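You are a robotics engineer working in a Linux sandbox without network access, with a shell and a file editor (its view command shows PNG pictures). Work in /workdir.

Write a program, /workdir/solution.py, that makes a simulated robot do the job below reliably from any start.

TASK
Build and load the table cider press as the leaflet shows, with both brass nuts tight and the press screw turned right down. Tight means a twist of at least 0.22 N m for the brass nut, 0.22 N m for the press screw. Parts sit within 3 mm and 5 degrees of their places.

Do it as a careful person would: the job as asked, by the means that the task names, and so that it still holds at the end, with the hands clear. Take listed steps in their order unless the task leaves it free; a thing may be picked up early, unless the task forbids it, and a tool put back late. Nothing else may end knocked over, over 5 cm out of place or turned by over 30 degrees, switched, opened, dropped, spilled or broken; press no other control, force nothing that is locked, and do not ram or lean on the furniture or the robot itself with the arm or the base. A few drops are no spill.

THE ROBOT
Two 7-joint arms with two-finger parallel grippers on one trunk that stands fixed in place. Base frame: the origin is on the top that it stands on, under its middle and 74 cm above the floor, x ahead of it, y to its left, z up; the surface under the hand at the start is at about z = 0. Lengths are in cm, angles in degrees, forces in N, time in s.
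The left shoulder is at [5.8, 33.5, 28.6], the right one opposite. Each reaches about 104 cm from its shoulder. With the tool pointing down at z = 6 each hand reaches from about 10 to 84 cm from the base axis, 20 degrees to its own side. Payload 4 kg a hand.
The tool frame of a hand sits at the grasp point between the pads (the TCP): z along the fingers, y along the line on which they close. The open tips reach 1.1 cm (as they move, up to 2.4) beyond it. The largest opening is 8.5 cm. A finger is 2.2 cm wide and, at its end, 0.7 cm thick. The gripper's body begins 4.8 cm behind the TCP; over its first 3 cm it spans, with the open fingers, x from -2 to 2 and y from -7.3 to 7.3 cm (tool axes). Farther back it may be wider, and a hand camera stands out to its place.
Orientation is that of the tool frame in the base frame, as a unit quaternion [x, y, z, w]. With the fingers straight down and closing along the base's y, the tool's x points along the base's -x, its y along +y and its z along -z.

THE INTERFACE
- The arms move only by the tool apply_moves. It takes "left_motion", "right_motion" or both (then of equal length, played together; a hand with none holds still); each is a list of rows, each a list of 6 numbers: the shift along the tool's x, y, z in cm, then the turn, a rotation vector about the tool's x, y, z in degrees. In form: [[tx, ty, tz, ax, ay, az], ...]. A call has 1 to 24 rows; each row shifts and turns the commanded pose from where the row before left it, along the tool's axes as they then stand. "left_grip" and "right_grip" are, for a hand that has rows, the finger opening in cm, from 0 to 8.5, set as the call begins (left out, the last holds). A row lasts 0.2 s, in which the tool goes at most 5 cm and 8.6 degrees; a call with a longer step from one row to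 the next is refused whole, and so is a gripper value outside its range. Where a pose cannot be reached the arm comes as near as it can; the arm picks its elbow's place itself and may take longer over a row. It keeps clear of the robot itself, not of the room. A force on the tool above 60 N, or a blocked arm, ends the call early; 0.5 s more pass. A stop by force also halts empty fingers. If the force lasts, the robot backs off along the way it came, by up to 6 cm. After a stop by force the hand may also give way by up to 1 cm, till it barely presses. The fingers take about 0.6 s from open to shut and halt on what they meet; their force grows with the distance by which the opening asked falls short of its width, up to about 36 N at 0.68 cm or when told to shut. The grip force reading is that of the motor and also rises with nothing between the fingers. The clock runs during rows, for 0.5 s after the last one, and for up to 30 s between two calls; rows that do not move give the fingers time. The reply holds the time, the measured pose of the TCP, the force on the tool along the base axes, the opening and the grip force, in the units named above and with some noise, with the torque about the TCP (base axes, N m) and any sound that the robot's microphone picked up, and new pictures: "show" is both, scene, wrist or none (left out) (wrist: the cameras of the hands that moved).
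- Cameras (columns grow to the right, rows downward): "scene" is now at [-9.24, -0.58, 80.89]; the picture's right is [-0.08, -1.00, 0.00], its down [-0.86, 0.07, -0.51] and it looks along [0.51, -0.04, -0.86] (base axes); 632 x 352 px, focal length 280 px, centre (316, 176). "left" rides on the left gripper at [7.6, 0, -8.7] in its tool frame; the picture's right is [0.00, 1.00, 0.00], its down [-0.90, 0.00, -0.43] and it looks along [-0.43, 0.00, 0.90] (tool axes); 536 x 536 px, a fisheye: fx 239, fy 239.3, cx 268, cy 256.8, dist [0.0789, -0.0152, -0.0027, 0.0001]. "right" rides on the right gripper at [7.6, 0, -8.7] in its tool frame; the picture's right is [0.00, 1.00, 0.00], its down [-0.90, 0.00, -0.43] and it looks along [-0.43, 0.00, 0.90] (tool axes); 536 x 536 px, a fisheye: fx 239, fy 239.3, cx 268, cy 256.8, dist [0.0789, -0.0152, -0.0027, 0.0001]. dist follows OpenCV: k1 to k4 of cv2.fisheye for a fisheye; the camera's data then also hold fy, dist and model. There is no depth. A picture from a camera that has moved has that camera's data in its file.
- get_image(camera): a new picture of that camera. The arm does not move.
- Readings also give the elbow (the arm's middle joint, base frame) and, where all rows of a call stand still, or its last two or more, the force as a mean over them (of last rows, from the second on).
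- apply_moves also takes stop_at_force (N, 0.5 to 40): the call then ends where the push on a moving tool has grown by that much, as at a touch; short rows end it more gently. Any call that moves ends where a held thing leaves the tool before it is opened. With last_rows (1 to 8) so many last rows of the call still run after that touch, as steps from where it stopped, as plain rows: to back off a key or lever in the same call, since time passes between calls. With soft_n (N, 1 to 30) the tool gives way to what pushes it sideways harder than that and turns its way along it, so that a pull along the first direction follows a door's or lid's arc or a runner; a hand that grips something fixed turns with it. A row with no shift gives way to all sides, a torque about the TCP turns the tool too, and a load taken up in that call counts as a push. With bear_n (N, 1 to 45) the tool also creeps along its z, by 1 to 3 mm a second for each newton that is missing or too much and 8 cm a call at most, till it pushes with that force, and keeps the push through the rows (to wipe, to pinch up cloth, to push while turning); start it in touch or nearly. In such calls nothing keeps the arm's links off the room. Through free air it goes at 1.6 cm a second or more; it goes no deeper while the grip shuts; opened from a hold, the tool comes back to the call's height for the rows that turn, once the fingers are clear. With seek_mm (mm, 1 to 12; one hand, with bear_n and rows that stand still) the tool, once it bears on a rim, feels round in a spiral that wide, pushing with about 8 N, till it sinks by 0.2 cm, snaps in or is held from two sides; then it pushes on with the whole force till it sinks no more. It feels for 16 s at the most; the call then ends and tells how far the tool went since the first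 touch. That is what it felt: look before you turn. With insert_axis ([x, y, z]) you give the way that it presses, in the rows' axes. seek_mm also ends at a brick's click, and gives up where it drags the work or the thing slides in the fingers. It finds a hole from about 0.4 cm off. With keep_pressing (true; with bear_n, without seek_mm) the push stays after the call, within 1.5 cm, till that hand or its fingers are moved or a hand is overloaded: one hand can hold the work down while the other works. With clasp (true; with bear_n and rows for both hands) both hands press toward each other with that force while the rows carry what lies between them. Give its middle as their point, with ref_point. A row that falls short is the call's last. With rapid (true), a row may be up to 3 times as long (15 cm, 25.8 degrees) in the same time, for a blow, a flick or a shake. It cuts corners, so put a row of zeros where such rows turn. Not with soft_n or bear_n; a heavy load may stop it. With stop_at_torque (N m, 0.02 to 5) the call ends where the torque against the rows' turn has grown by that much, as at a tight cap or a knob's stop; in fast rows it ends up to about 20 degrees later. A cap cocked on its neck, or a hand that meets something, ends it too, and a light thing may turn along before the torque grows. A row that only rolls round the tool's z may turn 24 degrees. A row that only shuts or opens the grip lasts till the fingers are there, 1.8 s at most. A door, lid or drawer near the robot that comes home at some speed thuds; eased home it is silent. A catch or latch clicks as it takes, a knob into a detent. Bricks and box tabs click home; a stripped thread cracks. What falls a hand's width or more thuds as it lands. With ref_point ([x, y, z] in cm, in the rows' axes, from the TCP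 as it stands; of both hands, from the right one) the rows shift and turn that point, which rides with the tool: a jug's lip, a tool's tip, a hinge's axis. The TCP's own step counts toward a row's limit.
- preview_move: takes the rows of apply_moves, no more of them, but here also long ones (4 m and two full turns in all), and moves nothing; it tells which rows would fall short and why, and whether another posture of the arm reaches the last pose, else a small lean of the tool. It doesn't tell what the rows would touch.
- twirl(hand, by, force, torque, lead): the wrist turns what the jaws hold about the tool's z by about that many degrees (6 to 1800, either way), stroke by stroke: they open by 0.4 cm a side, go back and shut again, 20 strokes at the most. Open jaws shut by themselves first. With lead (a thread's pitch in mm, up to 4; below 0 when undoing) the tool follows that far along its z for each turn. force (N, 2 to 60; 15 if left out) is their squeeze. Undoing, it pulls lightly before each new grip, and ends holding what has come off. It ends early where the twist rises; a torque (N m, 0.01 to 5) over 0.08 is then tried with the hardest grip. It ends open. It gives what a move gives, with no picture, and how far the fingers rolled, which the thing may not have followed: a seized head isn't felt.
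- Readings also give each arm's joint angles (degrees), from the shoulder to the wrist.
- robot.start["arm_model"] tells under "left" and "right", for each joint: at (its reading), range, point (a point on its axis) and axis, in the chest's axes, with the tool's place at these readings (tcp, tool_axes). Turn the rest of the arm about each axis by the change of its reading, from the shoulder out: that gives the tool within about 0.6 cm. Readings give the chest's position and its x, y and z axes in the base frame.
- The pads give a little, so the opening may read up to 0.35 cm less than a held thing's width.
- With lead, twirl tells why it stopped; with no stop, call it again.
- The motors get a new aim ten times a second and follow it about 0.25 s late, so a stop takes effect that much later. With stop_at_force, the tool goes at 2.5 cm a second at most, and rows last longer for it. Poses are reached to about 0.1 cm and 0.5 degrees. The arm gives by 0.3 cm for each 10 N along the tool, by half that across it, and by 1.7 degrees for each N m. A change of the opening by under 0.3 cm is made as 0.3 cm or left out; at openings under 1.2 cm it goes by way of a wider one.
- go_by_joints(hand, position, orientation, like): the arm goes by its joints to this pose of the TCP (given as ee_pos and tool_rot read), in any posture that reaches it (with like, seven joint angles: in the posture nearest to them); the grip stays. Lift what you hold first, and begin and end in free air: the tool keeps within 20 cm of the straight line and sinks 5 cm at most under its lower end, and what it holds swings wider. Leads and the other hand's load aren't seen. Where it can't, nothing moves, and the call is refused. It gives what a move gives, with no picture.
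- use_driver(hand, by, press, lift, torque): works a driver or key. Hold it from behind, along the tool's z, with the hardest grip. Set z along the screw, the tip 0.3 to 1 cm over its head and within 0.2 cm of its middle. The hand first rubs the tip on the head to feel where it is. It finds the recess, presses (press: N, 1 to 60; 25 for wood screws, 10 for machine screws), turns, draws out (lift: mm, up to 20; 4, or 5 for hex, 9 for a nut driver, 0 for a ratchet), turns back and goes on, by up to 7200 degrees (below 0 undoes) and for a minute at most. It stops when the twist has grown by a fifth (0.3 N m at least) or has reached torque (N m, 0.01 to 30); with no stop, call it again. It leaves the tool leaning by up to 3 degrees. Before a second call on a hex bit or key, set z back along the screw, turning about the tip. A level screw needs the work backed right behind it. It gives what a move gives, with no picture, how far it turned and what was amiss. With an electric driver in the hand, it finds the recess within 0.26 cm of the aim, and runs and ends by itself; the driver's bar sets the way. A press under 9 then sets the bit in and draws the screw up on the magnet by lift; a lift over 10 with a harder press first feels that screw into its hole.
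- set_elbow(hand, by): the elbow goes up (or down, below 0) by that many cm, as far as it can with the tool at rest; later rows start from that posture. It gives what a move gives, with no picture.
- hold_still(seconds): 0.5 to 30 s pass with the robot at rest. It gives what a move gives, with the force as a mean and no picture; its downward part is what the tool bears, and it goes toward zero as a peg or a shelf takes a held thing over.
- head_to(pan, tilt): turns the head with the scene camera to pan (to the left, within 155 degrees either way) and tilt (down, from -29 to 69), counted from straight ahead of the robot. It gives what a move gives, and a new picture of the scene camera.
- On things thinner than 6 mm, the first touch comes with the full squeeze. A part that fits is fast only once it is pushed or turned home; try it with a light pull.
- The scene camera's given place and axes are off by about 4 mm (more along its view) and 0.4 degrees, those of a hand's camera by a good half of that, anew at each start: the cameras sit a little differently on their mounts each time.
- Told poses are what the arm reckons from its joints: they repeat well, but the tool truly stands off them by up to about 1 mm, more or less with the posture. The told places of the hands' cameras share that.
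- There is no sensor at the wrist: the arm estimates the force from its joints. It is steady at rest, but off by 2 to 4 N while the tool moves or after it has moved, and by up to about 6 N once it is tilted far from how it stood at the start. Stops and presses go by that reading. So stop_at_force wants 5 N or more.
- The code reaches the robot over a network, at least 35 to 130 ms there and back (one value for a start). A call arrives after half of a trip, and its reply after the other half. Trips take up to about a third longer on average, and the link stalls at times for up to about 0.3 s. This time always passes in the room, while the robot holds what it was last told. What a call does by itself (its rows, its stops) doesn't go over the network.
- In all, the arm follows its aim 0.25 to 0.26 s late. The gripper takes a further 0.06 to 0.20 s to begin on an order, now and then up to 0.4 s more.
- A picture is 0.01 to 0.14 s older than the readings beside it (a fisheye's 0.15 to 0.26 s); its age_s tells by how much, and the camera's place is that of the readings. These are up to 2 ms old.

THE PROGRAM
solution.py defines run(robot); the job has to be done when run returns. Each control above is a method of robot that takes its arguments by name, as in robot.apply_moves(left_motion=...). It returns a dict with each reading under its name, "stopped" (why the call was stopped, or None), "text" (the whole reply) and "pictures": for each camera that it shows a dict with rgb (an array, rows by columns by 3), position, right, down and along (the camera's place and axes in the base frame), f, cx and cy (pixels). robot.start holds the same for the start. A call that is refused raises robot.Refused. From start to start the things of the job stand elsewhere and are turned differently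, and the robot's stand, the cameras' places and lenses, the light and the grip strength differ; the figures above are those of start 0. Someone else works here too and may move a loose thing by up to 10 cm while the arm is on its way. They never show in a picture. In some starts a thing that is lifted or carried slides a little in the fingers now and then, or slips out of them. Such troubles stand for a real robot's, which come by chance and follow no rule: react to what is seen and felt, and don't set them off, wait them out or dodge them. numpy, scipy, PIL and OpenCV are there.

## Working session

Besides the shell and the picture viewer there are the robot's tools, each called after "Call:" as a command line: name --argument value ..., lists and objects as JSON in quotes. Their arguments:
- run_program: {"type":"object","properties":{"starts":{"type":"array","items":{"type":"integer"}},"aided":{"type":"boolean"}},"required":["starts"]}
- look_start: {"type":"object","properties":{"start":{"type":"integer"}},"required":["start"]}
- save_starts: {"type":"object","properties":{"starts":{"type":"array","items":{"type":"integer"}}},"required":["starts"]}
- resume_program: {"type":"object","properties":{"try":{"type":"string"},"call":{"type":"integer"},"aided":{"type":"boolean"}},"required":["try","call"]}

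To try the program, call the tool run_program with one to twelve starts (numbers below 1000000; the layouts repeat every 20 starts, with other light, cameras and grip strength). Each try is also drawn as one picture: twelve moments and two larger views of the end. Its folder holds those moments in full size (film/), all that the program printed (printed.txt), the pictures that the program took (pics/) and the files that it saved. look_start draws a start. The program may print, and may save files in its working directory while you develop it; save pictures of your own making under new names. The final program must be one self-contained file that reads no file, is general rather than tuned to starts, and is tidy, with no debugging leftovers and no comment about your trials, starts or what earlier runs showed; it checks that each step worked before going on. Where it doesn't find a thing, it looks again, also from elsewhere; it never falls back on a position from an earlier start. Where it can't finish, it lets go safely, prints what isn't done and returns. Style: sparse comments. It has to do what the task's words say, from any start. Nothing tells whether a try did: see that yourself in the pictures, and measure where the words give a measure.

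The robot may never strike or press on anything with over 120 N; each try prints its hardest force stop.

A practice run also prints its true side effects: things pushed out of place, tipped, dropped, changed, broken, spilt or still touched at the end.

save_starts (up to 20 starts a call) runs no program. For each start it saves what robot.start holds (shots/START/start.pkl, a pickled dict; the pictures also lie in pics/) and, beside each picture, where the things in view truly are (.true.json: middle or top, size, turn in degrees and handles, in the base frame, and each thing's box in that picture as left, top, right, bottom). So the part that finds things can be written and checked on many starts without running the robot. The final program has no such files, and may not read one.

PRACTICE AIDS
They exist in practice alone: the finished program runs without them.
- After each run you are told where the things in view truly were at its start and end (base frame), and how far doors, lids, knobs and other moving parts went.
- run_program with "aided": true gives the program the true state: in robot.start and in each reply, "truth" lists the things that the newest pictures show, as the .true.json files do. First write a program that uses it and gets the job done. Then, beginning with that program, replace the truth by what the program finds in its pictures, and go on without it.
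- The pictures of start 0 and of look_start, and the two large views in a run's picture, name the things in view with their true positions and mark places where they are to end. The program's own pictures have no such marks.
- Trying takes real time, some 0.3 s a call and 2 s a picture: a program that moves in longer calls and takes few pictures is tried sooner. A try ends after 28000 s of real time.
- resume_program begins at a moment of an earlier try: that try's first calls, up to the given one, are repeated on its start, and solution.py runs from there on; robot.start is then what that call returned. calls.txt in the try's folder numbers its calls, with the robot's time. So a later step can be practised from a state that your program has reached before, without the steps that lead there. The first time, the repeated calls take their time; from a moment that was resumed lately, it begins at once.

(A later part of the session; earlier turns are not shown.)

```bash
cd /workdir; cat src/30_vision* src/40_world*
```

```text
# ---------------------------------------------------------------- pictures

TONES = {  # ranges of log(red / green), log(green / blue) and log(brightness)
    'red': [(0.5, 3), (-0.3, 0.6), (3, 6)],
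    'black': [(-0.15, 0.25), (-0.15, 0.25), (0, 4.5)],
    'wood': [(0.17, 0.6), (0.28, 0.8), (4, 5.4)],
    'pale': [(0, 0.31), (0.19, 0.6), (4.7, 6)],
    'teal': [(-0.3, -0.04), (-0.15, 0.2), (4.3, 5.5)],
    'brass': [(-0.02, 0.65), (0.65, 2), (3.3, 6)],
    'steel': [(-0.02, 0.28), (-0.1, 0.33), (3, 6)],
    'white': [(-0.03, 0.15), (-0.1, 0.15), (5, 6)],
}


def likeness(rgb, colour):
    r, g, b = np.moveaxis(np.log(rgb.clip(0) + 10), -1, 0)
    miss, glare = 0, (rgb[..., 1] - 235).clip(0) / 30
    for tone, (low, high), slack in zip((r - g, g - b, (r + g + b) / 3), TONES[colour], (0.035, 0.05 + glare, 0.2)):
        miss = miss + ((tone - tone.clip(low, high)) / slack) ** 2
    return np.exp(-miss / 2)


def edge_field(rgb, faint):
    """Edge strength from 0 to 1 as a complex number whose angle is twice that of the gradient."""
    light = cv2.blur(rgb.mean(-1), (5, 5)) + 40
    slope = (cv2.Scharr(rgb, -1, 1, 0) + 1j * cv2.Scharr(rgb, -1, 0, 1)) / (32 * light[..., None])
    return ((slope ** 2).sum(-1) / ((abs(slope) ** 2).sum(-1) + faint ** 2)).astype(np.complex64)


def sample(image, uv, how=cv2.INTER_LINEAR):
    flat = np.nan_to_num(uv).reshape(-1, 2).astype(np.float32)
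    grid = np.resize(flat, (len(flat) // 512 + 1, 512, 2))
    return cv2.remap(image, grid, None, how).reshape(-1, *image.shape[2:])[:len(flat)].reshape(
        uv.shape[:-1] + image.shape[2:])


class View:
    """A picture. For a hand's camera, mount is that hand's correction of the camera's place, shared by its views."""

    def __init__(self, picture, mount=None, tool=None, opening=0):
        u, _, v = np.linalg.svd(np.column_stack([picture[k] for k in ('right', 'down', 'along')]))
        self.told = pose(picture['position'], Rotation.from_matrix(u @ v).as_rotvec(degrees=True))
        self.mount = np.zeros(6) if mount is None else mount
        self.focal = picture['f'] + 1j * picture.get('fy', picture['f'])
        self.centre, self.bulge = picture['cx'] + 1j * picture['cy'], picture.get('dist')
        self.rgb = cv2.GaussianBlur(np.asarray(picture['rgb'], np.float32), (0, 0), 0.6)
        self.field = edge_field(cv2.GaussianBlur(self.rgb, (0, 0), 0.7), 0.03).view(np.float32).reshape(
            *self.rgb.shape[:2], 2)
        clear = np.ones(self.rgb.shape[:2], np.uint8)
        if tool is not None:
            clear = cv2.circle(0 * clear, (round(picture['cx']), round(picture['cy'])), round(1.14 * picture['f']), 1, -1)
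            for corners in finger_outlines(opening):
                cv2.fillConvexPoly(clear, cv2.convexHull(self.project(carry(tool, corners)).astype(np.int32)), 0)
        self.clear = cv2.erode(clear, np.ones((7, 7), np.uint8), borderValue=0)
        self.strange = np.ones_like(clear)

    @property
    def frame(self):
        return self.told @ pose(self.mount[:3], self.mount[3:])

    def project(self, points):
        frame = self.frame
        x, y, z = np.moveaxis((points - at(frame)) @ frame[:3, :3], -1, 0)
        scale = 1 / np.maximum(z, 1e-3)
        if self.bulge is not None:
            out = np.hypot(x, y) + 1e-9
            angle = np.arctan2(out, z)
            scale = angle * np.polyval([*self.bulge[::-1], 1], angle * angle) / out
        return np.stack([x * scale * self.focal.real + self.centre.real,
                         y * scale * self.focal.imag + self.centre.imag], -1)

    def shows(self, uv):
        return sample(self.clear, uv, cv2.INTER_NEAREST) > 0

    def trace(self, shape, T):
        """Edge points of a shape at one pose or many, their pixels, their normals there, and which are in view."""
        points, directions, facing = shape.seen_from(carry(inverse(T), at(self.frame)[None])[..., 0, :])
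        uv = self.project(carry(T, points))
        along = self.project(carry(T, points + 0.02 * directions)) - uv
        return points, uv, unit(along[..., ::-1] * [1, -1]), facing & self.shows(uv)

    def open_edges(self, thing, solids):
        points, uv, normals, seen = self.trace(thing.shape, thing.T)
        seen[seen] = ~solids.hides(carry(thing.T, points[seen]), at(self.frame))
        return points[seen], uv[seen], normals[seen], seen

    def explain(self, things):
        """Strikes out the edges that known things account for."""
        solids = Solids(things)
        self.strange[:] = 1
        for thing in things:
            if isinstance(thing.shape, Shape):
                points, uv, normals, _ = self.open_edges(thing, solids)
                half = 0.5 * thing.shape.gap * self.focal.real / length(carry(thing.T, points) - at(self.frame))
                along = normals[:, ::-1] * [1, -1] * half[:, None]
                cv2.polylines(self.strange, np.int32(np.stack([uv - along, uv + along], 1).round()), False, 0, 2)

    def merit(self, shape, T, opened):
        _, uv, normals, seen = self.trace(shape, T)
        field = sample(self.field, uv).view(np.complex64)[..., 0]
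        return ((field * (normals @ [1, -1j]) ** 2).real * (seen & opened)).sum(-1)

    def tints(self, thing, solids):
        """How well the thing's open upper faces have their colours."""
        points, normals = carry(thing.T, thing.shape.patches[:, 0]), thing.shape.patches[:, 1] @ thing.T[:3, :3].T
        uv, eye = self.project(points), at(self.frame)
        facing = ((unit(eye - points) * normals).sum(-1) > 0.3) & (normals[:, 2] > 0.5)
        seen = facing & self.shows(uv) & ~solids.hides(points, eye)
        rgb, colours = sample(self.rgb, uv[seen]), thing.shape.colours[seen]
        return [likeness(rgb[colours == colour], colour) for colour in set(colours)]

    def nearest_edges(self, uv, normals, reach):
        """Offset in pixels along each normal to the best edge within reach, and that edge's strength from 0 to 1."""
        steps = np.arange(-reach - 1.5, reach + 1.6, 0.5)
        line = uv[:, None] + steps[:, None] * normals[:, None]
        sides = [sample(self.rgb, line + k * normals[:, None, ::-1] * [1, -1], cv2.INTER_CUBIC) for k in (-1, 0, 1)]
        profile = sum(sides) / 3
        slope = length(profile[:, 2:] - profile[:, :-2])
        askew = length(sides[2] - sides[0])[:, 2:-2] / 2
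        peak = (slope[:, 1:-1] >= slope[:, 2:]) & (slope[:, 1:-1] > slope[:, :-2]) & (slope[:, 1:-1] > 1.5 * askew)
        merit = peak * np.sqrt(slope[:, 1:-1]) * np.exp(-0.5 * (steps[2:-2] / reach) ** 2)
        i, j = np.arange(len(uv)), merit.argmax(1)
        a, b, c = slope[i, j], slope[i, j + 1], slope[i, j + 2]
        contrast = (b / (profile[i, j + 2].mean(-1) + 40)) ** 2 * peak[i, j]
        return steps[j + 2] + (0.25 * (a - c) / np.minimum(a - 2 * b + c, -1e-6)).clip(-0.5, 0.5), \
            contrast / (contrast + 0.045 ** 2)


def about(T, pivot, x):
    """A pose changed by shifts and turns in a pivot's frame."""
    return pivot @ pose(x[..., :3], x[..., 3:]) @ inverse(pivot) @ T


def search(thing, views, others, spread, pivot=None, tries=1000):
    """Moves the thing to where its edges lie best, within a spread of shifts and turns."""
    pivot = pose(thing.middle) if pivot is None else pivot
    solids = Solids(others + [thing])
    opened = [view.open_edges(thing, solids)[3] for view in views]
    random = np.random.default_rng(1)
    best = np.zeros((1, 6))
    for share, count in ((1, tries), (0.3, tries // 2), (0.1, tries // 4)):
        x = np.vstack([best, best[np.arange(count) % len(best)] + random.uniform(-share, share, (count, 6)) * spread])
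        merit = sum(view.merit(thing.shape, about(thing.T, pivot, x), seen) for view, seen in zip(views, opened))
        best = x[np.argsort(-merit)[:8]]
    thing.T = about(thing.T, pivot, best[0])


def fit(thing, views, others, spread, pivot=None, reaches=(3, 2, 1.5, 1), calibrate=False):
    """Draws the thing's edges onto those in the pictures; spread tells how far it may be from where it is now.
    With calibrate, the mount of the views is corrected too."""
    pivot = pose(thing.middle) if pivot is None else pivot
    start, x = thing.T, np.r_[np.zeros(6), views[0].mount]
    stiffness = 1 / np.r_[np.maximum(spread, 1e-4), [0.25 if calibrate else 1e-4] * 6] ** 2
    for reach in reaches:
        solids = Solids(others + [thing])
        slopes, offsets, weights = [], [], []
        for view in views:
            points, uv, normals, _ = view.open_edges(thing, solids)
            points = carry(thing.T, points)
            offset, strength = view.nearest_edges(uv, normals, reach)
            pull = np.stack([((view.project(points + 0.01 * e) - uv) * normals).sum(-1) for e in np.eye(3)], -1) / 0.01
            slopes.append(np.hstack([sign * slope @ T[:3, :3] for sign, T in ((1, pivot), (-1, view.frame))
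                                     for slope in (pull, np.radians(np.cross(points - at(T), pull)))]))
            offsets.append(offset)
            weights.append(strength)
        J, offset, strength = np.vstack(slopes), np.concatenate(offsets), np.concatenate(weights)
        known = x * np.repeat([1, calibrate], 6)
        step = np.zeros(12)
        for tolerance in (1.5, 0.7, 0.4, 0.3):
            weight = strength / (1 + ((offset - J @ step) / (tolerance * reach)) ** 2) ** 2
            step = np.linalg.solve(J.T * weight @ J + np.diag(stiffness), J.T * weight @ offset - stiffness * known)
        x += step
        thing.T = about(start, pivot, x[:6])
        if calibrate:
            views[0].mount[:] = x[6:]


def proof(thing, views, others, new=False):
    """How well the pictures bear out the thing, from 0 to 1, or None if they show too little of it.
    Edges of all directions have to be there, and those of a new thing must not be known ones."""
    solids = Solids(others + [thing])
    scores, counts, tints = [], [], [[0.5]]
    for view in views:
        _, uv, normals, _ = view.open_edges(thing, solids)
        offset, strength = view.nearest_edges(uv, normals, 1.5)
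        one, other = [sample(view.rgb, uv + (offset[:, None] + side) * normals) for side in (-2.5, 2.5)]
        step = (length(one - other) / ((one + other).mean(-1) / 2 + 40)) ** 2
        found = np.sqrt(strength) * step / (step + 0.1 ** 2) * np.exp(-(offset / 1.2) ** 4)
        if new:
            found *= sample(view.strange, uv + offset[:, None] * normals, cv2.INTER_NEAREST)
        weights = (normals @ heading(np.arange(0, 180, 15))[:, :2].T) ** 6
        mean = found.sum() / (len(found) + 1)
        scores.append(np.sqrt(mean * ((found @ weights + 2 * mean) / (weights.sum(0) + 2)).min()))
        counts.append(len(found))
        tints += view.tints(thing, solids)
    if sum(counts) < 0.15 * len(thing.shape.edges):
        return None
    return np.average(scores, weights=counts) * np.interp(np.concatenate(tints).mean(), [0, 0.5], [0.3, 1])


def best_views(views, place, count=5):
    shown = [view for view in views if view.shows(view.project(place[None]))[0]]
    return sorted(shown, key=lambda view: length((at(view.frame) - place) * [1.5, 1.5, 1]))[:count]


class Map:
    """The pictures laid over one another on a level plane, where things at that height come out sharp."""

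    def __init__(self, views, height, scale, colours, region):
        self.corner, self.scale = np.r_[region[0] - region[1], height], scale
        count = int(2 * region[1] * scale)
        coarse = (np.arange(count // 4) * 4 + 1.5) / scale
        points = self.corner + np.stack(np.broadcast_arrays(coarse, coarse[:, None], 0), -1)
        size = (count // 4 * 4,) * 2
        self.field, self.tints, total = 0, dict.fromkeys(colours, 0), 1e-3
        for view in views:
            ray = points - at(view.frame)
            uv = view.project(points).astype(np.float32)
            weight = view.shows(uv) * (30 / length(ray)) ** 2 * unit(ray)[..., 2].clip(max=0) ** 4
            weight = cv2.resize(cv2.erode(weight.astype(np.float32), np.ones((3, 3))), size)
            soft = cv2.GaussianBlur(view.rgb, (0, 0), max(0.1, view.focal.real / abs(ray[0, 0, 2]) / scale / 2.5))
            rgb, strange = [cv2.remap(image, cv2.resize(uv, size), None, cv2.INTER_LINEAR) for image in (soft, view.strange)]
            self.field = self.field + weight * strange * edge_field(rgb, 0.04)
            for colour in colours:
                self.tints[colour] = self.tints[colour] + weight * likeness(rgb, colour)
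            total = total + weight
        total += 0.03
        self.field = self.field / total
        self.tints = {colour: (tint / total).astype(np.float32) for colour, tint in self.tints.items()}

    def place(self, pixels):
        return self.corner + np.insert(np.asarray(pixels, float), 2, 0, -1) / self.scale

    def spread(self, image, points, weights):
        """The weighted sum of the image at these offsets from each pixel."""
        cells = np.round(points[:, :2] * self.scale).astype(int)
        edge = abs(cells).max()
        kernel = np.zeros((2 * edge + 1,) * 2, np.float32)
        np.add.at(kernel, (cells[:, 1] + edge, cells[:, 0] + edge), weights)
        return cv2.filter2D(image, -1, kernel, borderType=cv2.BORDER_CONSTANT)


def likely_poses(shape, rest, floor, views, region):
    """Poses of a shape that rests in a given way on a floor, by matching its look from above."""
    hull = carry(rest, shape.hull)
    rest = moved(rest, [*-(hull.min(0) + hull.max(0))[:2] / 2, floor - hull[:, 2].min()])
    alone, eye = Solids([Thing(shape, rest)]), 500 * UP
    points, directions, seen = shape.seen_from(carry(inverse(rest), eye[None])[0])
    points, directions = carry(rest, points), directions @ rest[:3, :3].T
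    seen &= ~alone.hides(points, eye) & (abs(directions[:, 2]) < 0.7)
    height = np.median(points[seen, 2])
    seen &= abs(points[:, 2] - height) < 2.5
    points, normals = points[seen], unit(directions[seen, :2]) @ [-1j, 1]
    patches = carry(rest, shape.patches[:, 0])
    up = (shape.patches[:, 1] @ rest[2, :3] > 0.5) & ~alone.hides(patches, eye) & (abs(patches[:, 2] - height) < 3.5)
    patches, colours = patches[up], shape.colours[up]
    size = length(points[:, :2]).max()
    scale = np.clip(20 / size, 1, 5)
    plan = Map(views, height, scale, set(colours), region)
    field = cv2.GaussianBlur(np.stack([plan.field.real, plan.field.imag], -1), (0, 0), 0.7)
    period = 360 / shape.turns if shape.turns else 1
    if lean(rest) > 1:
        period = 180 if shape is STAVE else 360
    yaws = np.linspace(0, period, int(np.radians(period) * size * scale / 2) + 1, endpoint=False)
    scores = []
    for yaw in yaws:
        wanted = (normals * np.exp(1j * np.radians(yaw))) ** 2 / len(normals)
        outline = carry(spin(yaw), points)
        edges = plan.spread(field[..., 0], outline, wanted.real) + plan.spread(field[..., 1], outline, wanted.imag)
        tint = sum(plan.spread(plan.tints[c], carry(spin(yaw), patches[colours == c]), 1 / (colours == c).sum())
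                   for c in plan.tints) / len(plan.tints)
        scores.append(edges * (0.4 + tint))
    best, which = np.max(scores, 0), np.argmax(scores, 0)
    peaks = np.argwhere((best == cv2.dilate(best, np.ones((7, 7)))) & (best > 0.1))
    peaks = peaks[np.argsort(-best[tuple(peaks.T)])[:60]]
    return [level(plan.place(p[::-1]) * FLAT, yaws[which[tuple(p)]]) @ rest for p in peaks]


# ---------------------------------------------------------------- what stands where

TABLE = Obstacle([Block(400, 400, -10, 0)])
MAST = Obstacle([Drum(4.3, 0, 5), Drum(3, 5, 80), Block(10, 5, 10, 16, x=2.5)])
COLUMN = Obstacle([Drum(4.6, 0, 22), Drum(6, 22, 36)])
WORKSPACE = np.array([48, -2]), 58
SURE, LIKELY = 0.47, 0.3
trust = operator.attrgetter('trust')


def floors_for(shape):
    return [STICK_TOP] * (shape is WASHER) + [MAT_TOP] + [0] * (shape in PARTS)


class World:
    def __init__(self, shoulders):
        self.things = [Thing(TABLE, pose()), Thing(MAST, pose())] + [Thing(COLUMN, pose(p * FLAT)) for p in shoulders]
        self.ghosts = []

    def all(self, shape):
        return [thing for thing in self.things if thing.shape is shape]

    def loose(self, shape):
        return [thing for thing in self.all(shape) if not thing.on]

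    def seated(self, shape):
        return [thing for thing in self.all(shape) if isinstance(thing.on, Thing)]

    def missing(self, shapes):
        return [shape for shape in shapes if sum(thing.trust >= SURE for thing in self.all(shape)) < shape.count]

    def without(self, *things):
        return [thing for thing in self.things if thing not in things]

    def floor(self, points):
        """The height of the mat or the table under the points."""
        on_mat = [(abs(carry(inverse(mat.T), points)) < MAT.hull.max(0))[..., :2].all(-1) for mat in self.all(MAT)]
        return MAT_TOP * on_mat[0] if on_mat else np.full(points.shape[:-1], MAT_TOP)

    def floors_under(self, thing):
        floors = set(self.floor(thing.hull))
        return list(floors) + [STICK_TOP] * (thing.shape is WASHER and MAT_TOP in floors)

    def taken(self, thing, least=0):
        """Whether much of the thing lies inside others that are trusted at least so much."""
        core = carry(thing.T, thing.shape.patches[:, 0] - 0.12 * thing.shape.patches[:, 1])
        others = [other for other in self.without(thing) if other.shape not in (TABLE, MAT) and other.trust >= least]
        return (Solids(others, bulk=True).distance(core) < 0.1).mean() > 0.4

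    def laid(self, thing):
        """The thing set flat on the nearest floor."""
        up, middle = thing.T[2, :3], pose(thing.shape.middle)
        i = abs(up).argmax()
        T = turned(thing.T @ middle, swing(axis(thing.T, i) * np.sign(up[i]), UP)) @ inverse(middle)
        rise = np.array(self.floors_under(thing)) - carry(T, thing.shape.hull)[:, 2].min()
        return Thing(thing.shape, raised(T, rise[abs(rise).argmin()]), flat=True)

    def refit(self, thing, views, reaches=(3, 2, 1.5, 1)):
        """Corrects a known pose. Tells how well the views bear it out, or None if they hide the thing."""
        views, others = best_views(views, thing.middle), self.without(thing)
        if not views:
            return None
        fit(thing, views, others, [0.3, 0.3, 0, 0, 0, 4] if thing.flat else [0.1, 0.1, 0.04, 0.7, 0.7, 2],
            reaches=reaches)
        return proof(thing, views, others)

    def locate(self, thing, views, askew=False):
        """Corrects a rough pose, that may be far askew. Tells how well the views bear it out."""
        views, new = best_views(views, thing.middle), thing not in self.things
        others = [other for other in self.without(thing) if other.trust >= SURE]
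        thing.flat, thing.trust = False, 0
        if not views:
            return 0
        if askew or thing.shape is RING:
            spread = [0.4, 0.4, 0.4 * askew, 11 * askew, 11 * askew, 180 / thing.shape.turns if thing.shape.turns > 4 else 6]
            search(thing, views[:3], others, spread, thing.T @ pose(thing.shape.middle), 1000 if askew else 200)
        fit(thing, views, others, [0.3, 0.3, 0.2, 2, 2, 8], reaches=(4, 3, 2, 1.5, 1))
        thing.trust, flat = proof(thing, views, others, new) or 0, self.laid(thing)
        if thing.shape in FIXTURES or length(flat.hull - thing.hull).max() < 0.9:
            fit(flat, views, others, [0.3, 0.3, 0, 0, 0, 4])
            score = proof(flat, views, others, new) or 0
            if thing.shape in FIXTURES or score > thing.trust - 0.05:
                thing.T, thing.flat, thing.trust = flat.T, True, score
        return thing.trust

    def find(self, shape, views, region):
        """Adds those things of a shape that are missing and that the views show. Doubtful ones stand in for
        missing ones until those are found."""
        doubtful = []
        for rest, floor in itertools.product(shape.rests, floors_for(shape)):
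            while self.missing([shape]) and self.scan(shape, rest, floor, views, region, doubtful):
                pass
        if self.missing([shape]):
            doubtful = sorted([thing for thing in doubtful if not self.taken(thing)], key=trust)[::-1][:3]
            for thing in doubtful[:3 * (shape in PARTS)]:
                doubtful.append(Thing(shape, thing.T))
                self.locate(doubtful[-1], views, askew=True)
                doubtful[-1].trust -= 0.03
            for thing in sorted(doubtful, key=trust)[::-1]:
                ghost = any(kind is shape and length(place - thing.middle) < 2 for kind, place in self.ghosts)
                if thing.trust > LIKELY and not ghost and not self.taken(thing):
                    self.things.append(thing)
        keep = shape.count + bool(self.missing([shape]))
        self.things = self.without(*sorted(self.all(shape), key=trust)[:-keep])
        if shape is WASHER:
            self.add_stick()

    def add_stick(self):
        for a, b in itertools.combinations([w.middle for w in self.loose(WASHER) if w.middle[2] > STICK_TOP], 2):
            if abs(length(b - a) - 6) < 1 and not self.all(STICK):
                self.things.append(Thing(STICK, level((a + b) / 2 * FLAT, bearing(b - a))))

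    def review(self, views, region):
        """Brings what stands in a region up to date."""
        gone = []
        for thing in [thing for shape in FIXTURES + PARTS for thing in self.loose(shape)]:
            if (abs(thing.middle[:2] - region[0]) < region[1]).all():
                score = self.refit(thing, views)
                if score is not None and score < min(LIKELY, 0.7 * thing.trust):
                    gone.append(thing)
        base, = self.all(BASE)
        self.things = self.without(*gone)
        if base in gone:
            self.follow_base(base, views, region)
        for shape in self.missing(FIXTURES[1:] + PARTS):
            if shape in PARTS or any(thing.shape is shape for thing in gone):
                self.find(shape, views, region)

    def follow_base(self, base, views, region):
        """Finds the base where it has gone to, with all that is built on it."""
        alone = World([])
        alone.things += self.all(MAT)
        alone.find(BASE, views, region)
        for found in sorted(alone.all(BASE), key=trust)[-1:]:
            base.T = found.T @ spin(180 * (axis(found.T, 0) @ axis(base.T, 0) < 0))
        self.things.append(base)

    def scan(self, shape, rest, floor, views, region, doubtful):
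        """Tries the likeliest places of one way to rest. Tells whether that gave a sure find."""
        sure = [thing for thing in self.things if thing.trust >= SURE]
        for view in views:
            view.explain(sure)
        failures, found = 0, False
        for T in likely_poses(shape, rest, floor, views, region):
            thing = Thing(shape, T, trust=0)
            if failures > 3 or not self.missing([shape]):
                break
            if floor in self.floors_under(thing) and not self.taken(thing, SURE):
                if self.locate(thing, views) < SURE:
                    doubtful.append(thing)
                    failures += 1
                elif not self.taken(thing, SURE):
                    self.things.append(thing)
                    self.things = [other for other in self.things if other.trust >= SURE or not self.taken(other)]
                    found = True
        return found

    def find_mat(self, views, region):
        plan = Map(views, MAT_TOP, 2, ['teal'], region)
        inside = np.stack(np.broadcast_arrays(*np.ix_(*[np.arange(-half, half, 0.5) for half in MAT.hull.max(0)[:2]]), 0), -1)
        cover = np.array([plan.spread(plan.tints['teal'], carry(spin(yaw), inside.reshape(-1, 3)), 1) for yaw in range(180)])
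        yaw, row, column = np.unravel_index(cover.argmax(), cover.shape)
        mat = Thing(MAT, level(plan.place([column, row]) * FLAT, yaw), flat=True)
        fit(mat, views, self.without(*self.all(MAT)), [0.5, 0.5, 0, 0, 0, 1], reaches=(6, 4, 3, 2))
        self.things = self.without(*self.all(MAT)) + [mat]

    def fence_leaflet(self, views, region):
        """Puts walls round the large white sheet, as it shows on the table."""
        plan = Map(views, 0, 2, ['white'], region)
        pixels = np.argwhere(plan.tints['white'] > 0.4)
        pixels = pixels[Solids(self.without(*self.all(TABLE)), bulk=True).distance(plan.place(pixels[:, ::-1])) > 2]
        mask = np.zeros(plan.field.shape, np.uint8)
        mask[tuple(pixels.T)] = 1
        for how, size in (cv2.MORPH_OPEN, 2), (cv2.MORPH_CLOSE, 9), (cv2.MORPH_OPEN, 9):
            mask = cv2.morphologyEx(mask, how, np.ones((size, size)))
        outlines = cv2.findContours(mask, cv2.RETR_EXTERNAL, cv2.CHAIN_APPROX_SIMPLE)[0]
        for outline in sorted(outlines, key=cv2.contourArea)[-1:]:
            corners = plan.place(cv2.approxPolyDP(cv2.convexHull(outline), 2, True)[:, 0])
            for a, b in zip(corners, np.roll(corners, 1, 0)):
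                wall = Obstacle([Block(0.1, 0.1, -1, 0)], bulk=[Block(length(b - a), 1, 0, 26)])
                self.things.append(Thing(wall, level((a + b) / 2, bearing(b - a))))
```

```bash
cd /workdir; cat src/50_arm* src/60_plan*
```

```text
# ---------------------------------------------------------------- arms

STILL = np.zeros(6)
TOUCH = 6.5
CAMERA = np.array([7.6, 0, -8.7])


class Arm:
    """One arm with its hand. T is the tool's measured pose, and every move is reckoned from it."""

    def __init__(self, robot, side):
        self.robot, self.side, self.reading = robot, side, robot.start
        self.mount, self.load, self.width = np.zeros(6), None, 0
        model = robot.start['arm_model'][side]
        points = np.vstack([model['point'], model['tcp']]) + robot.start['chest position']
        axes, links = np.array(model['axis']), np.diff(points[[1, 3, 5, 7]], axis=0)
        self.shoulder = np.r_[points[0, :2], points[1, 2]]
        self.upper, self.fore, self.hand = length(links)
        self.sense = np.sign([axes[0, 2], 1, 1, 1, axes[4] @ links[1], 1, axes[6] @ links[2]])
        self.park = self.upright(self.shoulder + [24, 20 * np.sign(self.shoulder[1]), 9], 0)

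    @property
    def T(self):
        turn = Rotation.from_quat(self.reading[self.side + '_tool_rot']).as_rotvec(degrees=True)
        return pose(self.reading[self.side + '_ee_pos'], turn)

    @property
    def opening(self):
        return self.reading[self.side + '_opening']

    @property
    def roll(self):
        return self.reading[self.side + '_joint angles'][6]

    @property
    def holding(self):
        return self.load is not None and self.opening > self.width - 0.55

    def posture(self, T):
        """Joint angles with the elbow on top, and how far (cm) the pose lies inside the arm's reach."""
        z = axis(T, 2)
        span = at(T) - self.hand * z - self.shoulder
        far, out = length(span), heading(bearing(span))
        reach = np.clip(far, self.upper - self.fore + 0.1, self.upper + self.fore - 0.1)
        bend = np.arccos((reach ** 2 - self.upper ** 2 - self.fore ** 2) / (2 * self.upper * self.fore))
        rise = np.radians(angle_between(span, UP)) - np.arcsin(self.fore * np.sin(bend) / reach)
        fore = np.sin(rise + bend)[..., None] * out + np.cos(rise + bend)[..., None] * UP
        hinge, wrist = np.cross(UP, out), unit(np.cross(fore, z))

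        def round_about(a, b, c):
            return np.degrees(np.arctan2((np.cross(a, b) * c).sum(-1), (a * b).sum(-1)))

        q = np.stack([bearing(span), np.degrees(rise), 0 * far, np.degrees(bend), round_about(hinge, wrist, fore),
                      angle_between(fore, z), round_about(-wrist, axis(T, 1), z)], -1)
        by_mast = self.shoulder + out * np.clip(-out @ self.shoulder, 0, length(span * FLAT))[..., None]
        room = np.min([far - 25.5, self.upper + self.fore - 1.2 - far, length(span * FLAT) - 12,
                       (112 - q[..., 5]) / 4, (q[..., 5] - 10) / 4, (135 - abs(q[..., 4])) / 4,
                       (125 - abs(q[..., 0])) / 4, length(by_mast * FLAT) - 11], 0)
        return q * self.sense, room

    def effort(self, T, rise=0):
        """What it costs to work at these poses and so far above them, and the last joint's angle there."""
        (q, room), (higher, room_above) = self.posture(T), self.posture(raised(T, rise))
        room, roll = np.minimum(room, room_above), np.maximum(abs(q[..., 6]), abs(higher[..., 6]))
        tilt = 180 - lean(T)
        cost = 0.04 * tilt + 0.3 * (4 - room).clip(0) + 0.03 * (roll - 125).clip(0)
        return np.where((room > 0) & (roll < 155) & (tilt < 56), cost, np.inf), q[..., 6]

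    def upright(self, place, roll):
        """The tool pointing down at a place, with the last joint at an angle."""
        return down(place, self.posture(down(place, 0))[0][6] - roll)

    def inward(self, T):
        """The level direction in which the wrist comes to the middle of its reach."""
        span = (at(T) - self.hand * axis(T, 2) - self.shoulder) * FLAT
        return unit(span) * np.sign(42 - length(span))[..., None]

    def sweep(self, places, goal):
        """Poses along a line of places; the tool turns between the second and the last but one of them, the
        way round that keeps the last joint off its stops."""
        start = self.T
        leans = [swing(-UP, axis(T, 2)) for T in (start, goal)]
        yaws = [bearing(axis(turned(T, -s), 0)) for T, s in zip((start, goal), leans)]
        q0, q1 = self.posture(start)[0], self.posture(goal)[0]
        q0[6] = self.roll + wrap(q0[6] - self.roll)
        change = (q1 - q0) * self.sense
        expected = change[0] - change[6]
        yaw = expected + wrap(yaws[1] - yaws[0] - expected)
        places = np.array(places)
        gaps = length(np.diff(places, axis=0))
        share = np.r_[0, gaps[1:-1] + 1e-3, 0]
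        share /= share.sum()
        cost = np.maximum(gaps, share * (abs(yaw) + length(leans[1] - leans[0])) / 4) + 1e-6
        knots = np.r_[0, np.cumsum(cost)]
        s = np.unique(np.r_[np.linspace(0, knots[-1], int(knots[-1] / 1.5) + 2), knots])
        part = np.interp(s, knots, np.r_[0, np.cumsum(share)])
        line = np.stack([np.interp(s, knots, c) for c in places.T], -1)
        return turned(down(line, yaws[0] + part * yaw), leans[0] + part[:, None] * (leans[1] - leans[0]))

    def call(self, control, **options):
        self.reading = getattr(self.robot, control)(**options)
        if self.load and not self.holding:
            raise Trouble(f'the {self.load.shape.name} slipped out', self.load.middle)
        return self.reading['stopped']

    def send(self, rows, grip=None, **options):
        options[self.side + '_motion'] = np.array(rows, float).tolist()
        if grip is not None:
            options[self.side + '_grip'] = float(np.clip(grip, 0, 8.5))
        return self.call('apply_moves', **options)

    def follow(self, path, step, grip=None, **options):
        """Runs along the poses, slower at the ends and round corners. Tells why, if it was stopped on the way."""
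        steps = inverse(path[:-1]) @ path[1:]
        turns, shifts = turn_of(steps), length(at(steps))
        spans = np.maximum(shifts / step, length(turns) / 8.2) + 1e-9
        knots = np.r_[0, np.cumsum(spans)]
        if step > 1:
            ways, kept = np.diff(at(path), axis=0), shifts > 0.01
            bends = knots[1:][kept][:-1][angle_between(ways[kept][:-1], ways[kept][1:]) > 30]
            away = abs(knots[1:] - spans / 2 - np.r_[0, bends, knots[-1]][:, None]).min(0)
            knots = np.r_[0, np.cumsum(spans / np.minimum(0.3 + 0.6 * away, 1))]
        s = np.linspace(0, knots[-1], int(knots[-1]) + 2)
        i = np.minimum(np.searchsorted(knots, s, 'right') - 1, len(steps) - 1)
        part = ((s - knots[i]) / (knots[i + 1] - knots[i]))[:, None]
        poses = path[i] @ pose(at(steps)[i] * part, turns[i] * part)
        steps = inverse(poses[:-1]) @ poses[1:]
        rows = np.hstack([at(steps), turn_of(steps)])
        for first in range(0, len(rows), 24):
            stopped = self.send(rows[first:first + 24], grip, **options)
            if stopped:
                return stopped
        return None

    def line(self, goal, step=3, **options):
        return self.follow(between(self.T, goal), step, **options)

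    def feel(self, goal, step):
        """Goes to the goal unless something is in the way; a stop counts once it comes twice at one place."""
        for _ in range(4):
            before = at(self.T)
            if not self.line(goal, step, stop_at_force=TOUCH):
                return True
            if length(at(self.T) - before) < 0.12 or length(at(self.T) - at(goal)) < 0.3:
                break
            step = min(step, 0.2)
        return False

    def off(self, goal):
        error = inverse(goal) @ self.T
        return max(length(at(error)), length(turn_of(error)) / 5)

    def grip(self, opening):
        self.send([STILL], opening)

    def look(self):
        self.send([STILL] * 2, show='wrist')
        return View(self.reading['pictures'][self.side], self.mount, self.T, self.opening)

    def mind_elbow(self):
        q = self.posture(self.T)[0] * self.sense
        wanted = self.shoulder + self.upper * axis(spin(q[0]) @ pitch(q[1]), 2)
        if length(wanted - self.reading[self.side + '_elbow']) > 7:
            self.call('set_elbow', hand=self.side, by=20)

    def spheres(self, opening):
        """The hand and what it holds."""
        hand = hand_spheres(opening, min(opening, self.opening))
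        if not self.load:
            return hand
        return np.vstack([hand, np.insert(carry(self.load.local, self.load.shape.hull), 3, 0, 1)])


# ---------------------------------------------------------------- planning

PITCHES = np.array([0, 12, -12, 24, -24, 36, -36, 45, -45, 52, -52])
RISES = np.array([0, 0.2, 0.4, 0.6, 0.8, 1.1, 1.6, 2.3, 3.2, 4.3, 5.5, 7, 9, 11, 13])
HOVER = 5
IDLE_ARM = Obstacle([Drum(9, -3, 50)])
Plan = collections.namedtuple('Plan', 'cost arm grasp seat')


class Seat(Thing):
    """A pose that a part is to take, in the press or on a free spot."""

    def __init__(self, shape, T, on=None, entry=0, drop=0.2, cost=0):
        super().__init__(shape, T, on=on)
        self.entry, self.drop, self.cost = entry, drop, cost
        self.above = 11.5 if shape is STAVE and on else entry + 3.5


class Grasp:
    """A thing's pose in the tool frame, and the width between the jaws."""

    def __init__(self, thing, hold, width, cost=0):
        self.thing, self.hold, self.width, self.cost = thing, hold, width, cost

    def tool(self, T=None):
        return (self.thing.T if T is None else T) @ inverse(self.hold)


def tightness(gaps, radii):
    cost = 0.3 * (1 - gaps / (0.8 + 0.5 * radii)).clip(0) ** 2
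    return np.where(gaps > 0.1 * radii, cost, np.inf).sum(-1)


class Planner:
    def __init__(self, world, arms):
        self.world, self.arms = world, arms
        self.unseen, self.failed = [Thing(Obstacle([Block(400, 400, 0, 26)]), pose())], []

    def obstacles(self, arm, *but):
        idle = [Thing(IDLE_ARM, pose(at(other.park))) for other in self.arms if other is not arm]
        return Solids(self.world.without(arm.load, *but) + idle + self.unseen, bulk=True)

    def seats(self, step):
        """The places of a step that are still open, in every turn that the part may have."""
        anchor, base = self.world.all(step.on)[0], self.world.all(BASE)[0]
        filled = [thing.middle for thing in self.world.seated(step.shape)]
        seats = [Seat(step.shape, T @ turn, anchor, step.entry, step.drop)
                 for T in step.places for turn in alike(step.shape, step.turns)]
        for seat in seats:
            by_post = abs(carry(inverse(base.T), seat.middle[None])[0, 1]) < 2
            seat.cost = 4 * (step.shape is STAVE and not by_post)
        return [seat for seat in seats if all(length(seat.middle - place) > 2.5 for place in filled)]

    def spots(self, thing, stood):
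        """Roomy places on the mat where a thing can be set down: upright, or else in the way it stood."""
        shape, mat = thing.shape, self.world.all(MAT)[0]
        if shape is SCREW and lean(stood) < 45:
            return [Seat(shape, stood, entry=4, drop=1.1)]
        places = carry(mat.T, mesh(range(-42, 43, 3), range(-12, 13, 3), [MAT_TOP]))
        others = Solids(self.world.without(thing, mat, *self.world.all(TABLE)), bulk=True)
        room = others.distance(places + UP / 2, 25) - shape.size
        costs = np.where(room > 1, 0.4 * (8 - room).clip(0) + 0.02 * length(places - thing.middle), np.inf)
        ways = [(T, 0) for T in alike(shape, 1) if shape is not SCREW] + [(stood, 8)] * bool(lean(stood) > 45)
        seats = []
        while np.isfinite(costs.min()) and len(seats) < 72 * len(ways):
            best = costs.argmin()
            for (T, cost), yaw in itertools.product(ways, range(0, 360, 30)):
                hull = carry(spin(yaw) @ T, shape.hull)
                foot = (hull.min(0) + hull.max(0)) / 2 * FLAT + hull.min(0) * UP
                seats.append(Seat(shape, moved(spin(yaw) @ T, places[best] - foot), cost=cost + costs[best]))
            costs[length(places - places[best]) < 7] = np.inf
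        return seats

    def grasps(self, thing):
        for point, angle, width, bite, cost in thing.shape.grips:
            site, across = carry(thing.T, point[None])[0], thing.T[:3, :3] @ heading(angle)
            for y in [across, -across] * bool(abs(across[2]) < 0.3):
                frame, z, tip = pose(site), unit(y * y[2] - UP), finger_tip(width)
                frame[:3, :3] = np.column_stack([np.cross(y, z), y, z])
                tools = frame @ pitch(PITCHES) @ pose((bite - tip) * UP)
                corners = carry(tools, mesh((-1.15, 1.15), (-width / 2 - 1.2, width / 2 + 1.2), [tip]))
                lifts = (self.world.floor(corners) + 0.13 - corners[..., 2]).max(-1).clip(0)
                for tool in raised(tools, lifts)[corners[..., 2].min(-1) + lifts < site[2] - 0.15]:
                    hold = inverse(tool) @ thing.T
                    unseen = carry(hold, thing.shape.middle[None])[0, 0] < -1.5
                    tried = sum(length(at(T) - at(tool)) < 1 and length(turn_of(inverse(T) @ tool)) < 20
                                for T in self.failed)
                    yield Grasp(thing, hold, width, cost + 3 * abs(y[2]) + 1.5 * unseen + 3 * tried)

    def jaws(self, grasp, T, around, drop=0):
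        """The cost, the opening and the height at which the hand best comes to or leaves a thing at a pose."""
        line, itself = raised(grasp.tool(T), RISES), Solids([Thing(grasp.thing.shape, T)], bulk=True)
        shut = around.gaps(line, hand_spheres(grasp.width, grasp.width))
        choices = [(np.inf, grasp.width + 0.9, 0)]
        for gap, cost in (1.8, 0), (0.9, 0.6):
            hand = hand_spheres(grasp.width + gap, grasp.width)
            if itself.gaps(line, hand).min() > 0 and choices[-1][0] > cost:
                gaps = np.minimum.accumulate(np.minimum(shut, around.gaps(line, hand))[::-1])[::-1]
                costs = (cost + tightness(gaps, hand[:, 3]) + 1.5 * RISES)[RISES <= drop]
                choices.append((costs.min(), grasp.width + gap, RISES[costs.argmin()]))
        return min(choices)

    def best(self, grasps, seats, arms, working):
        """The cheapest way to bring one of the things to one of the seats, or None."""
        if not grasps or not seats:
            return None
        holds = np.array([inverse(grasp.hold) for grasp in grasps])
        starts, ends = np.array([grasp.thing.T for grasp in grasps]) @ holds, np.array([seat.T for seat in seats])
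        i, j = np.nonzero(axis(holds, 2) @ ends[:, 2, :3].T < -0.55)
        basic = np.array([grasp.cost + 6 * (grasp.thing.trust < SURE) for grasp in grasps])[i] + \
            np.array([seat.cost for seat in seats])[j]
        costs = []
        for arm in arms:
            (taking, first), (leaving, last) = arm.effort(starts, HOVER), arm.effort(ends[j] @ holds[i], seats[0].above)
            taking = np.zeros(1) if arm.load else taking + 0.003 * abs(first - arm.roll)
            costs.append(basic + taking[i] + leaving + 0.003 * abs(last - first[i]) + (arm is not working))
        around = functools.lru_cache(None)(self.obstacles)

        @functools.lru_cache(None)
        def take(arm, grasp):
            return 0 if arm.load else self.jaws(grasp, grasp.thing.T, around(arm, grasp.thing))[0]

        best, costs = Plan(np.inf, None, None, None), np.array(costs)
        for a, k in zip(*np.unravel_index(np.argsort(costs, None), costs.shape)):
            cost, arm, grasp, seat = costs[a, k], arms[a], grasps[i[k]], seats[j[k]]
            if cost >= best.cost - 0.3:
                break
            cost += take(arm, grasp)
            if cost < best.cost - 0.3:
                cost += self.jaws(grasp, seat.T, around(arm, grasp.thing), seat.drop)[0]
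                if cost < best.cost:
                    best = Plan(cost, arm, grasp, seat)
        return best if best.arm else None

    def fetch(self, step, things, arms, working):
        """A plan that seats one of the things or, failing that, sets one down where it is easier to take."""
        grasps = {thing: list(self.grasps(thing)) for thing in things}
        plan = self.best(sum(grasps.values(), []), self.seats(step), arms, working)
        if plan and plan.grasp.thing.trust >= SURE:
            return plan
        detours = [self.best(grasps[thing], self.spots(thing, thing.T), arms, working) for thing in things
                   if thing.trust >= SURE or not plan]
        return min(filter(None, detours), key=operator.attrgetter('cost'), default=plan)

    def vantage(self, arm, poses, costs):
        """The cheapest of the poses that is free and in reach, and its cost."""
        effort, roll = arm.effort(poses)
        costs, around = costs + effort + 0.004 * abs(roll - arm.roll), self.obstacles(arm)
        for i in np.argsort(costs)[:np.isfinite(costs).sum()]:
            if around.gaps(poses[i], arm.spheres(8.5)).min() > 2:
                return poses[i], costs[i]
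        return None, np.inf

    def outlook(self, arm, place, height):
        """A pose from which the hand's camera looks down on a place."""
        yaw, tilt, back, rise = mesh(range(0, 360, 30), (0, 15, 30), (0, 6, 12, 18, 26, 34), (0, 5, 10, 16)).T
        eyes = place * FLAT + np.outer(height + rise, UP) + np.outer(back, arm.inward(down(place, 0)))
        poses = down(eyes, yaw) @ pitch(tilt) @ pose(-CAMERA)
        return self.vantage(arm, poses, 0.15 * (back + rise) + 0.04 * angle_between(place - eyes, axis(poses, 2)))

    def peek(self, arm, tool):
        """A pose above a grasp that clears all loose things, with the camera over the grasp if that can be."""
        rise, back, pull = mesh((4, 7, 10, 14, 19, 25), (7, 3, 0, -4), (0, 6, 12)).T
        shifts = np.outer(rise, UP) - np.outer(back, unit(axis(tool, 0) * FLAT)) + np.outer(pull, arm.inward(tool))
        poses = moved(tool, shifts + HOVER * UP)
        costs = 0.1 * (rise + pull - back) + 0.5 * (15.5 - at(poses)[:, 2]).clip(0)
        return self.vantage(arm, poses, costs)[0]

    def route(self, arm, goal, opening):
        """Up, across and down again, as low as keeps clear of everything."""
        ends, spheres, around = np.array([arm.T, goal]), arm.spheres(opening), self.obstacles(arm)
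        hang = (at(ends)[:, 2:] - carry(ends, spheres[:, :3])[..., 2] + spheres[:, 3]).max()
        near = np.minimum(around.gaps(ends, spheres).min(-1) - 0.2, 0.05)
        across = np.diff(at(ends), axis=0)[0] * FLAT
        heights = [0] * bool(length(across) < 13) + [13.5, 17, 20.5, 24, 29, 34]
        best = -1, None
        for height, bow in sorted(mesh(heights, (0, 10, -10, 20, -20)).tolist(), key=lambda c: c[0] + 0.6 * abs(c[1])):
            tops = []
            for end in ends:
                top = raised(end, max(height + hang, at(ends)[:, 2].max() * (height == 0), at(end)[2]) - at(end)[2])
                pulled = moved(top, np.outer(range(0, 30, 2), arm.inward(top)))
                tops.append(at(pulled[np.argmax(arm.posture(pulled)[1] > min(0.3, arm.posture(end)[1] - 0.01))]))
            middle = (tops[0] + tops[1]) / 2 + bow * unit(np.cross(UP, across))
            path = arm.sweep([at(ends[0]), tops[0], middle, tops[1], at(goal)], goal)
            spare = (arm.posture(path)[1] + 0.7 - min(0, arm.posture(ends[0])[1])).min()
            if spare > best[0]:
                away = length((at(path) - at(ends)[:, None]) * FLAT)
                turn = length(turn_of(inverse(ends)[:, None] @ path))
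                margin = np.minimum((near[:, None] + 0.4 * away + 0.04 * turn).min(0), 2)
                spare = min(spare, (around.gaps(path, spheres).min(-1) - margin).min())
                if spare >= 0:
                    return path
                best = max(best, (spare, path), key=operator.itemgetter(0))
        if best[1] is None:
            raise Trouble('no free way for the hand')
        return best[1]
```

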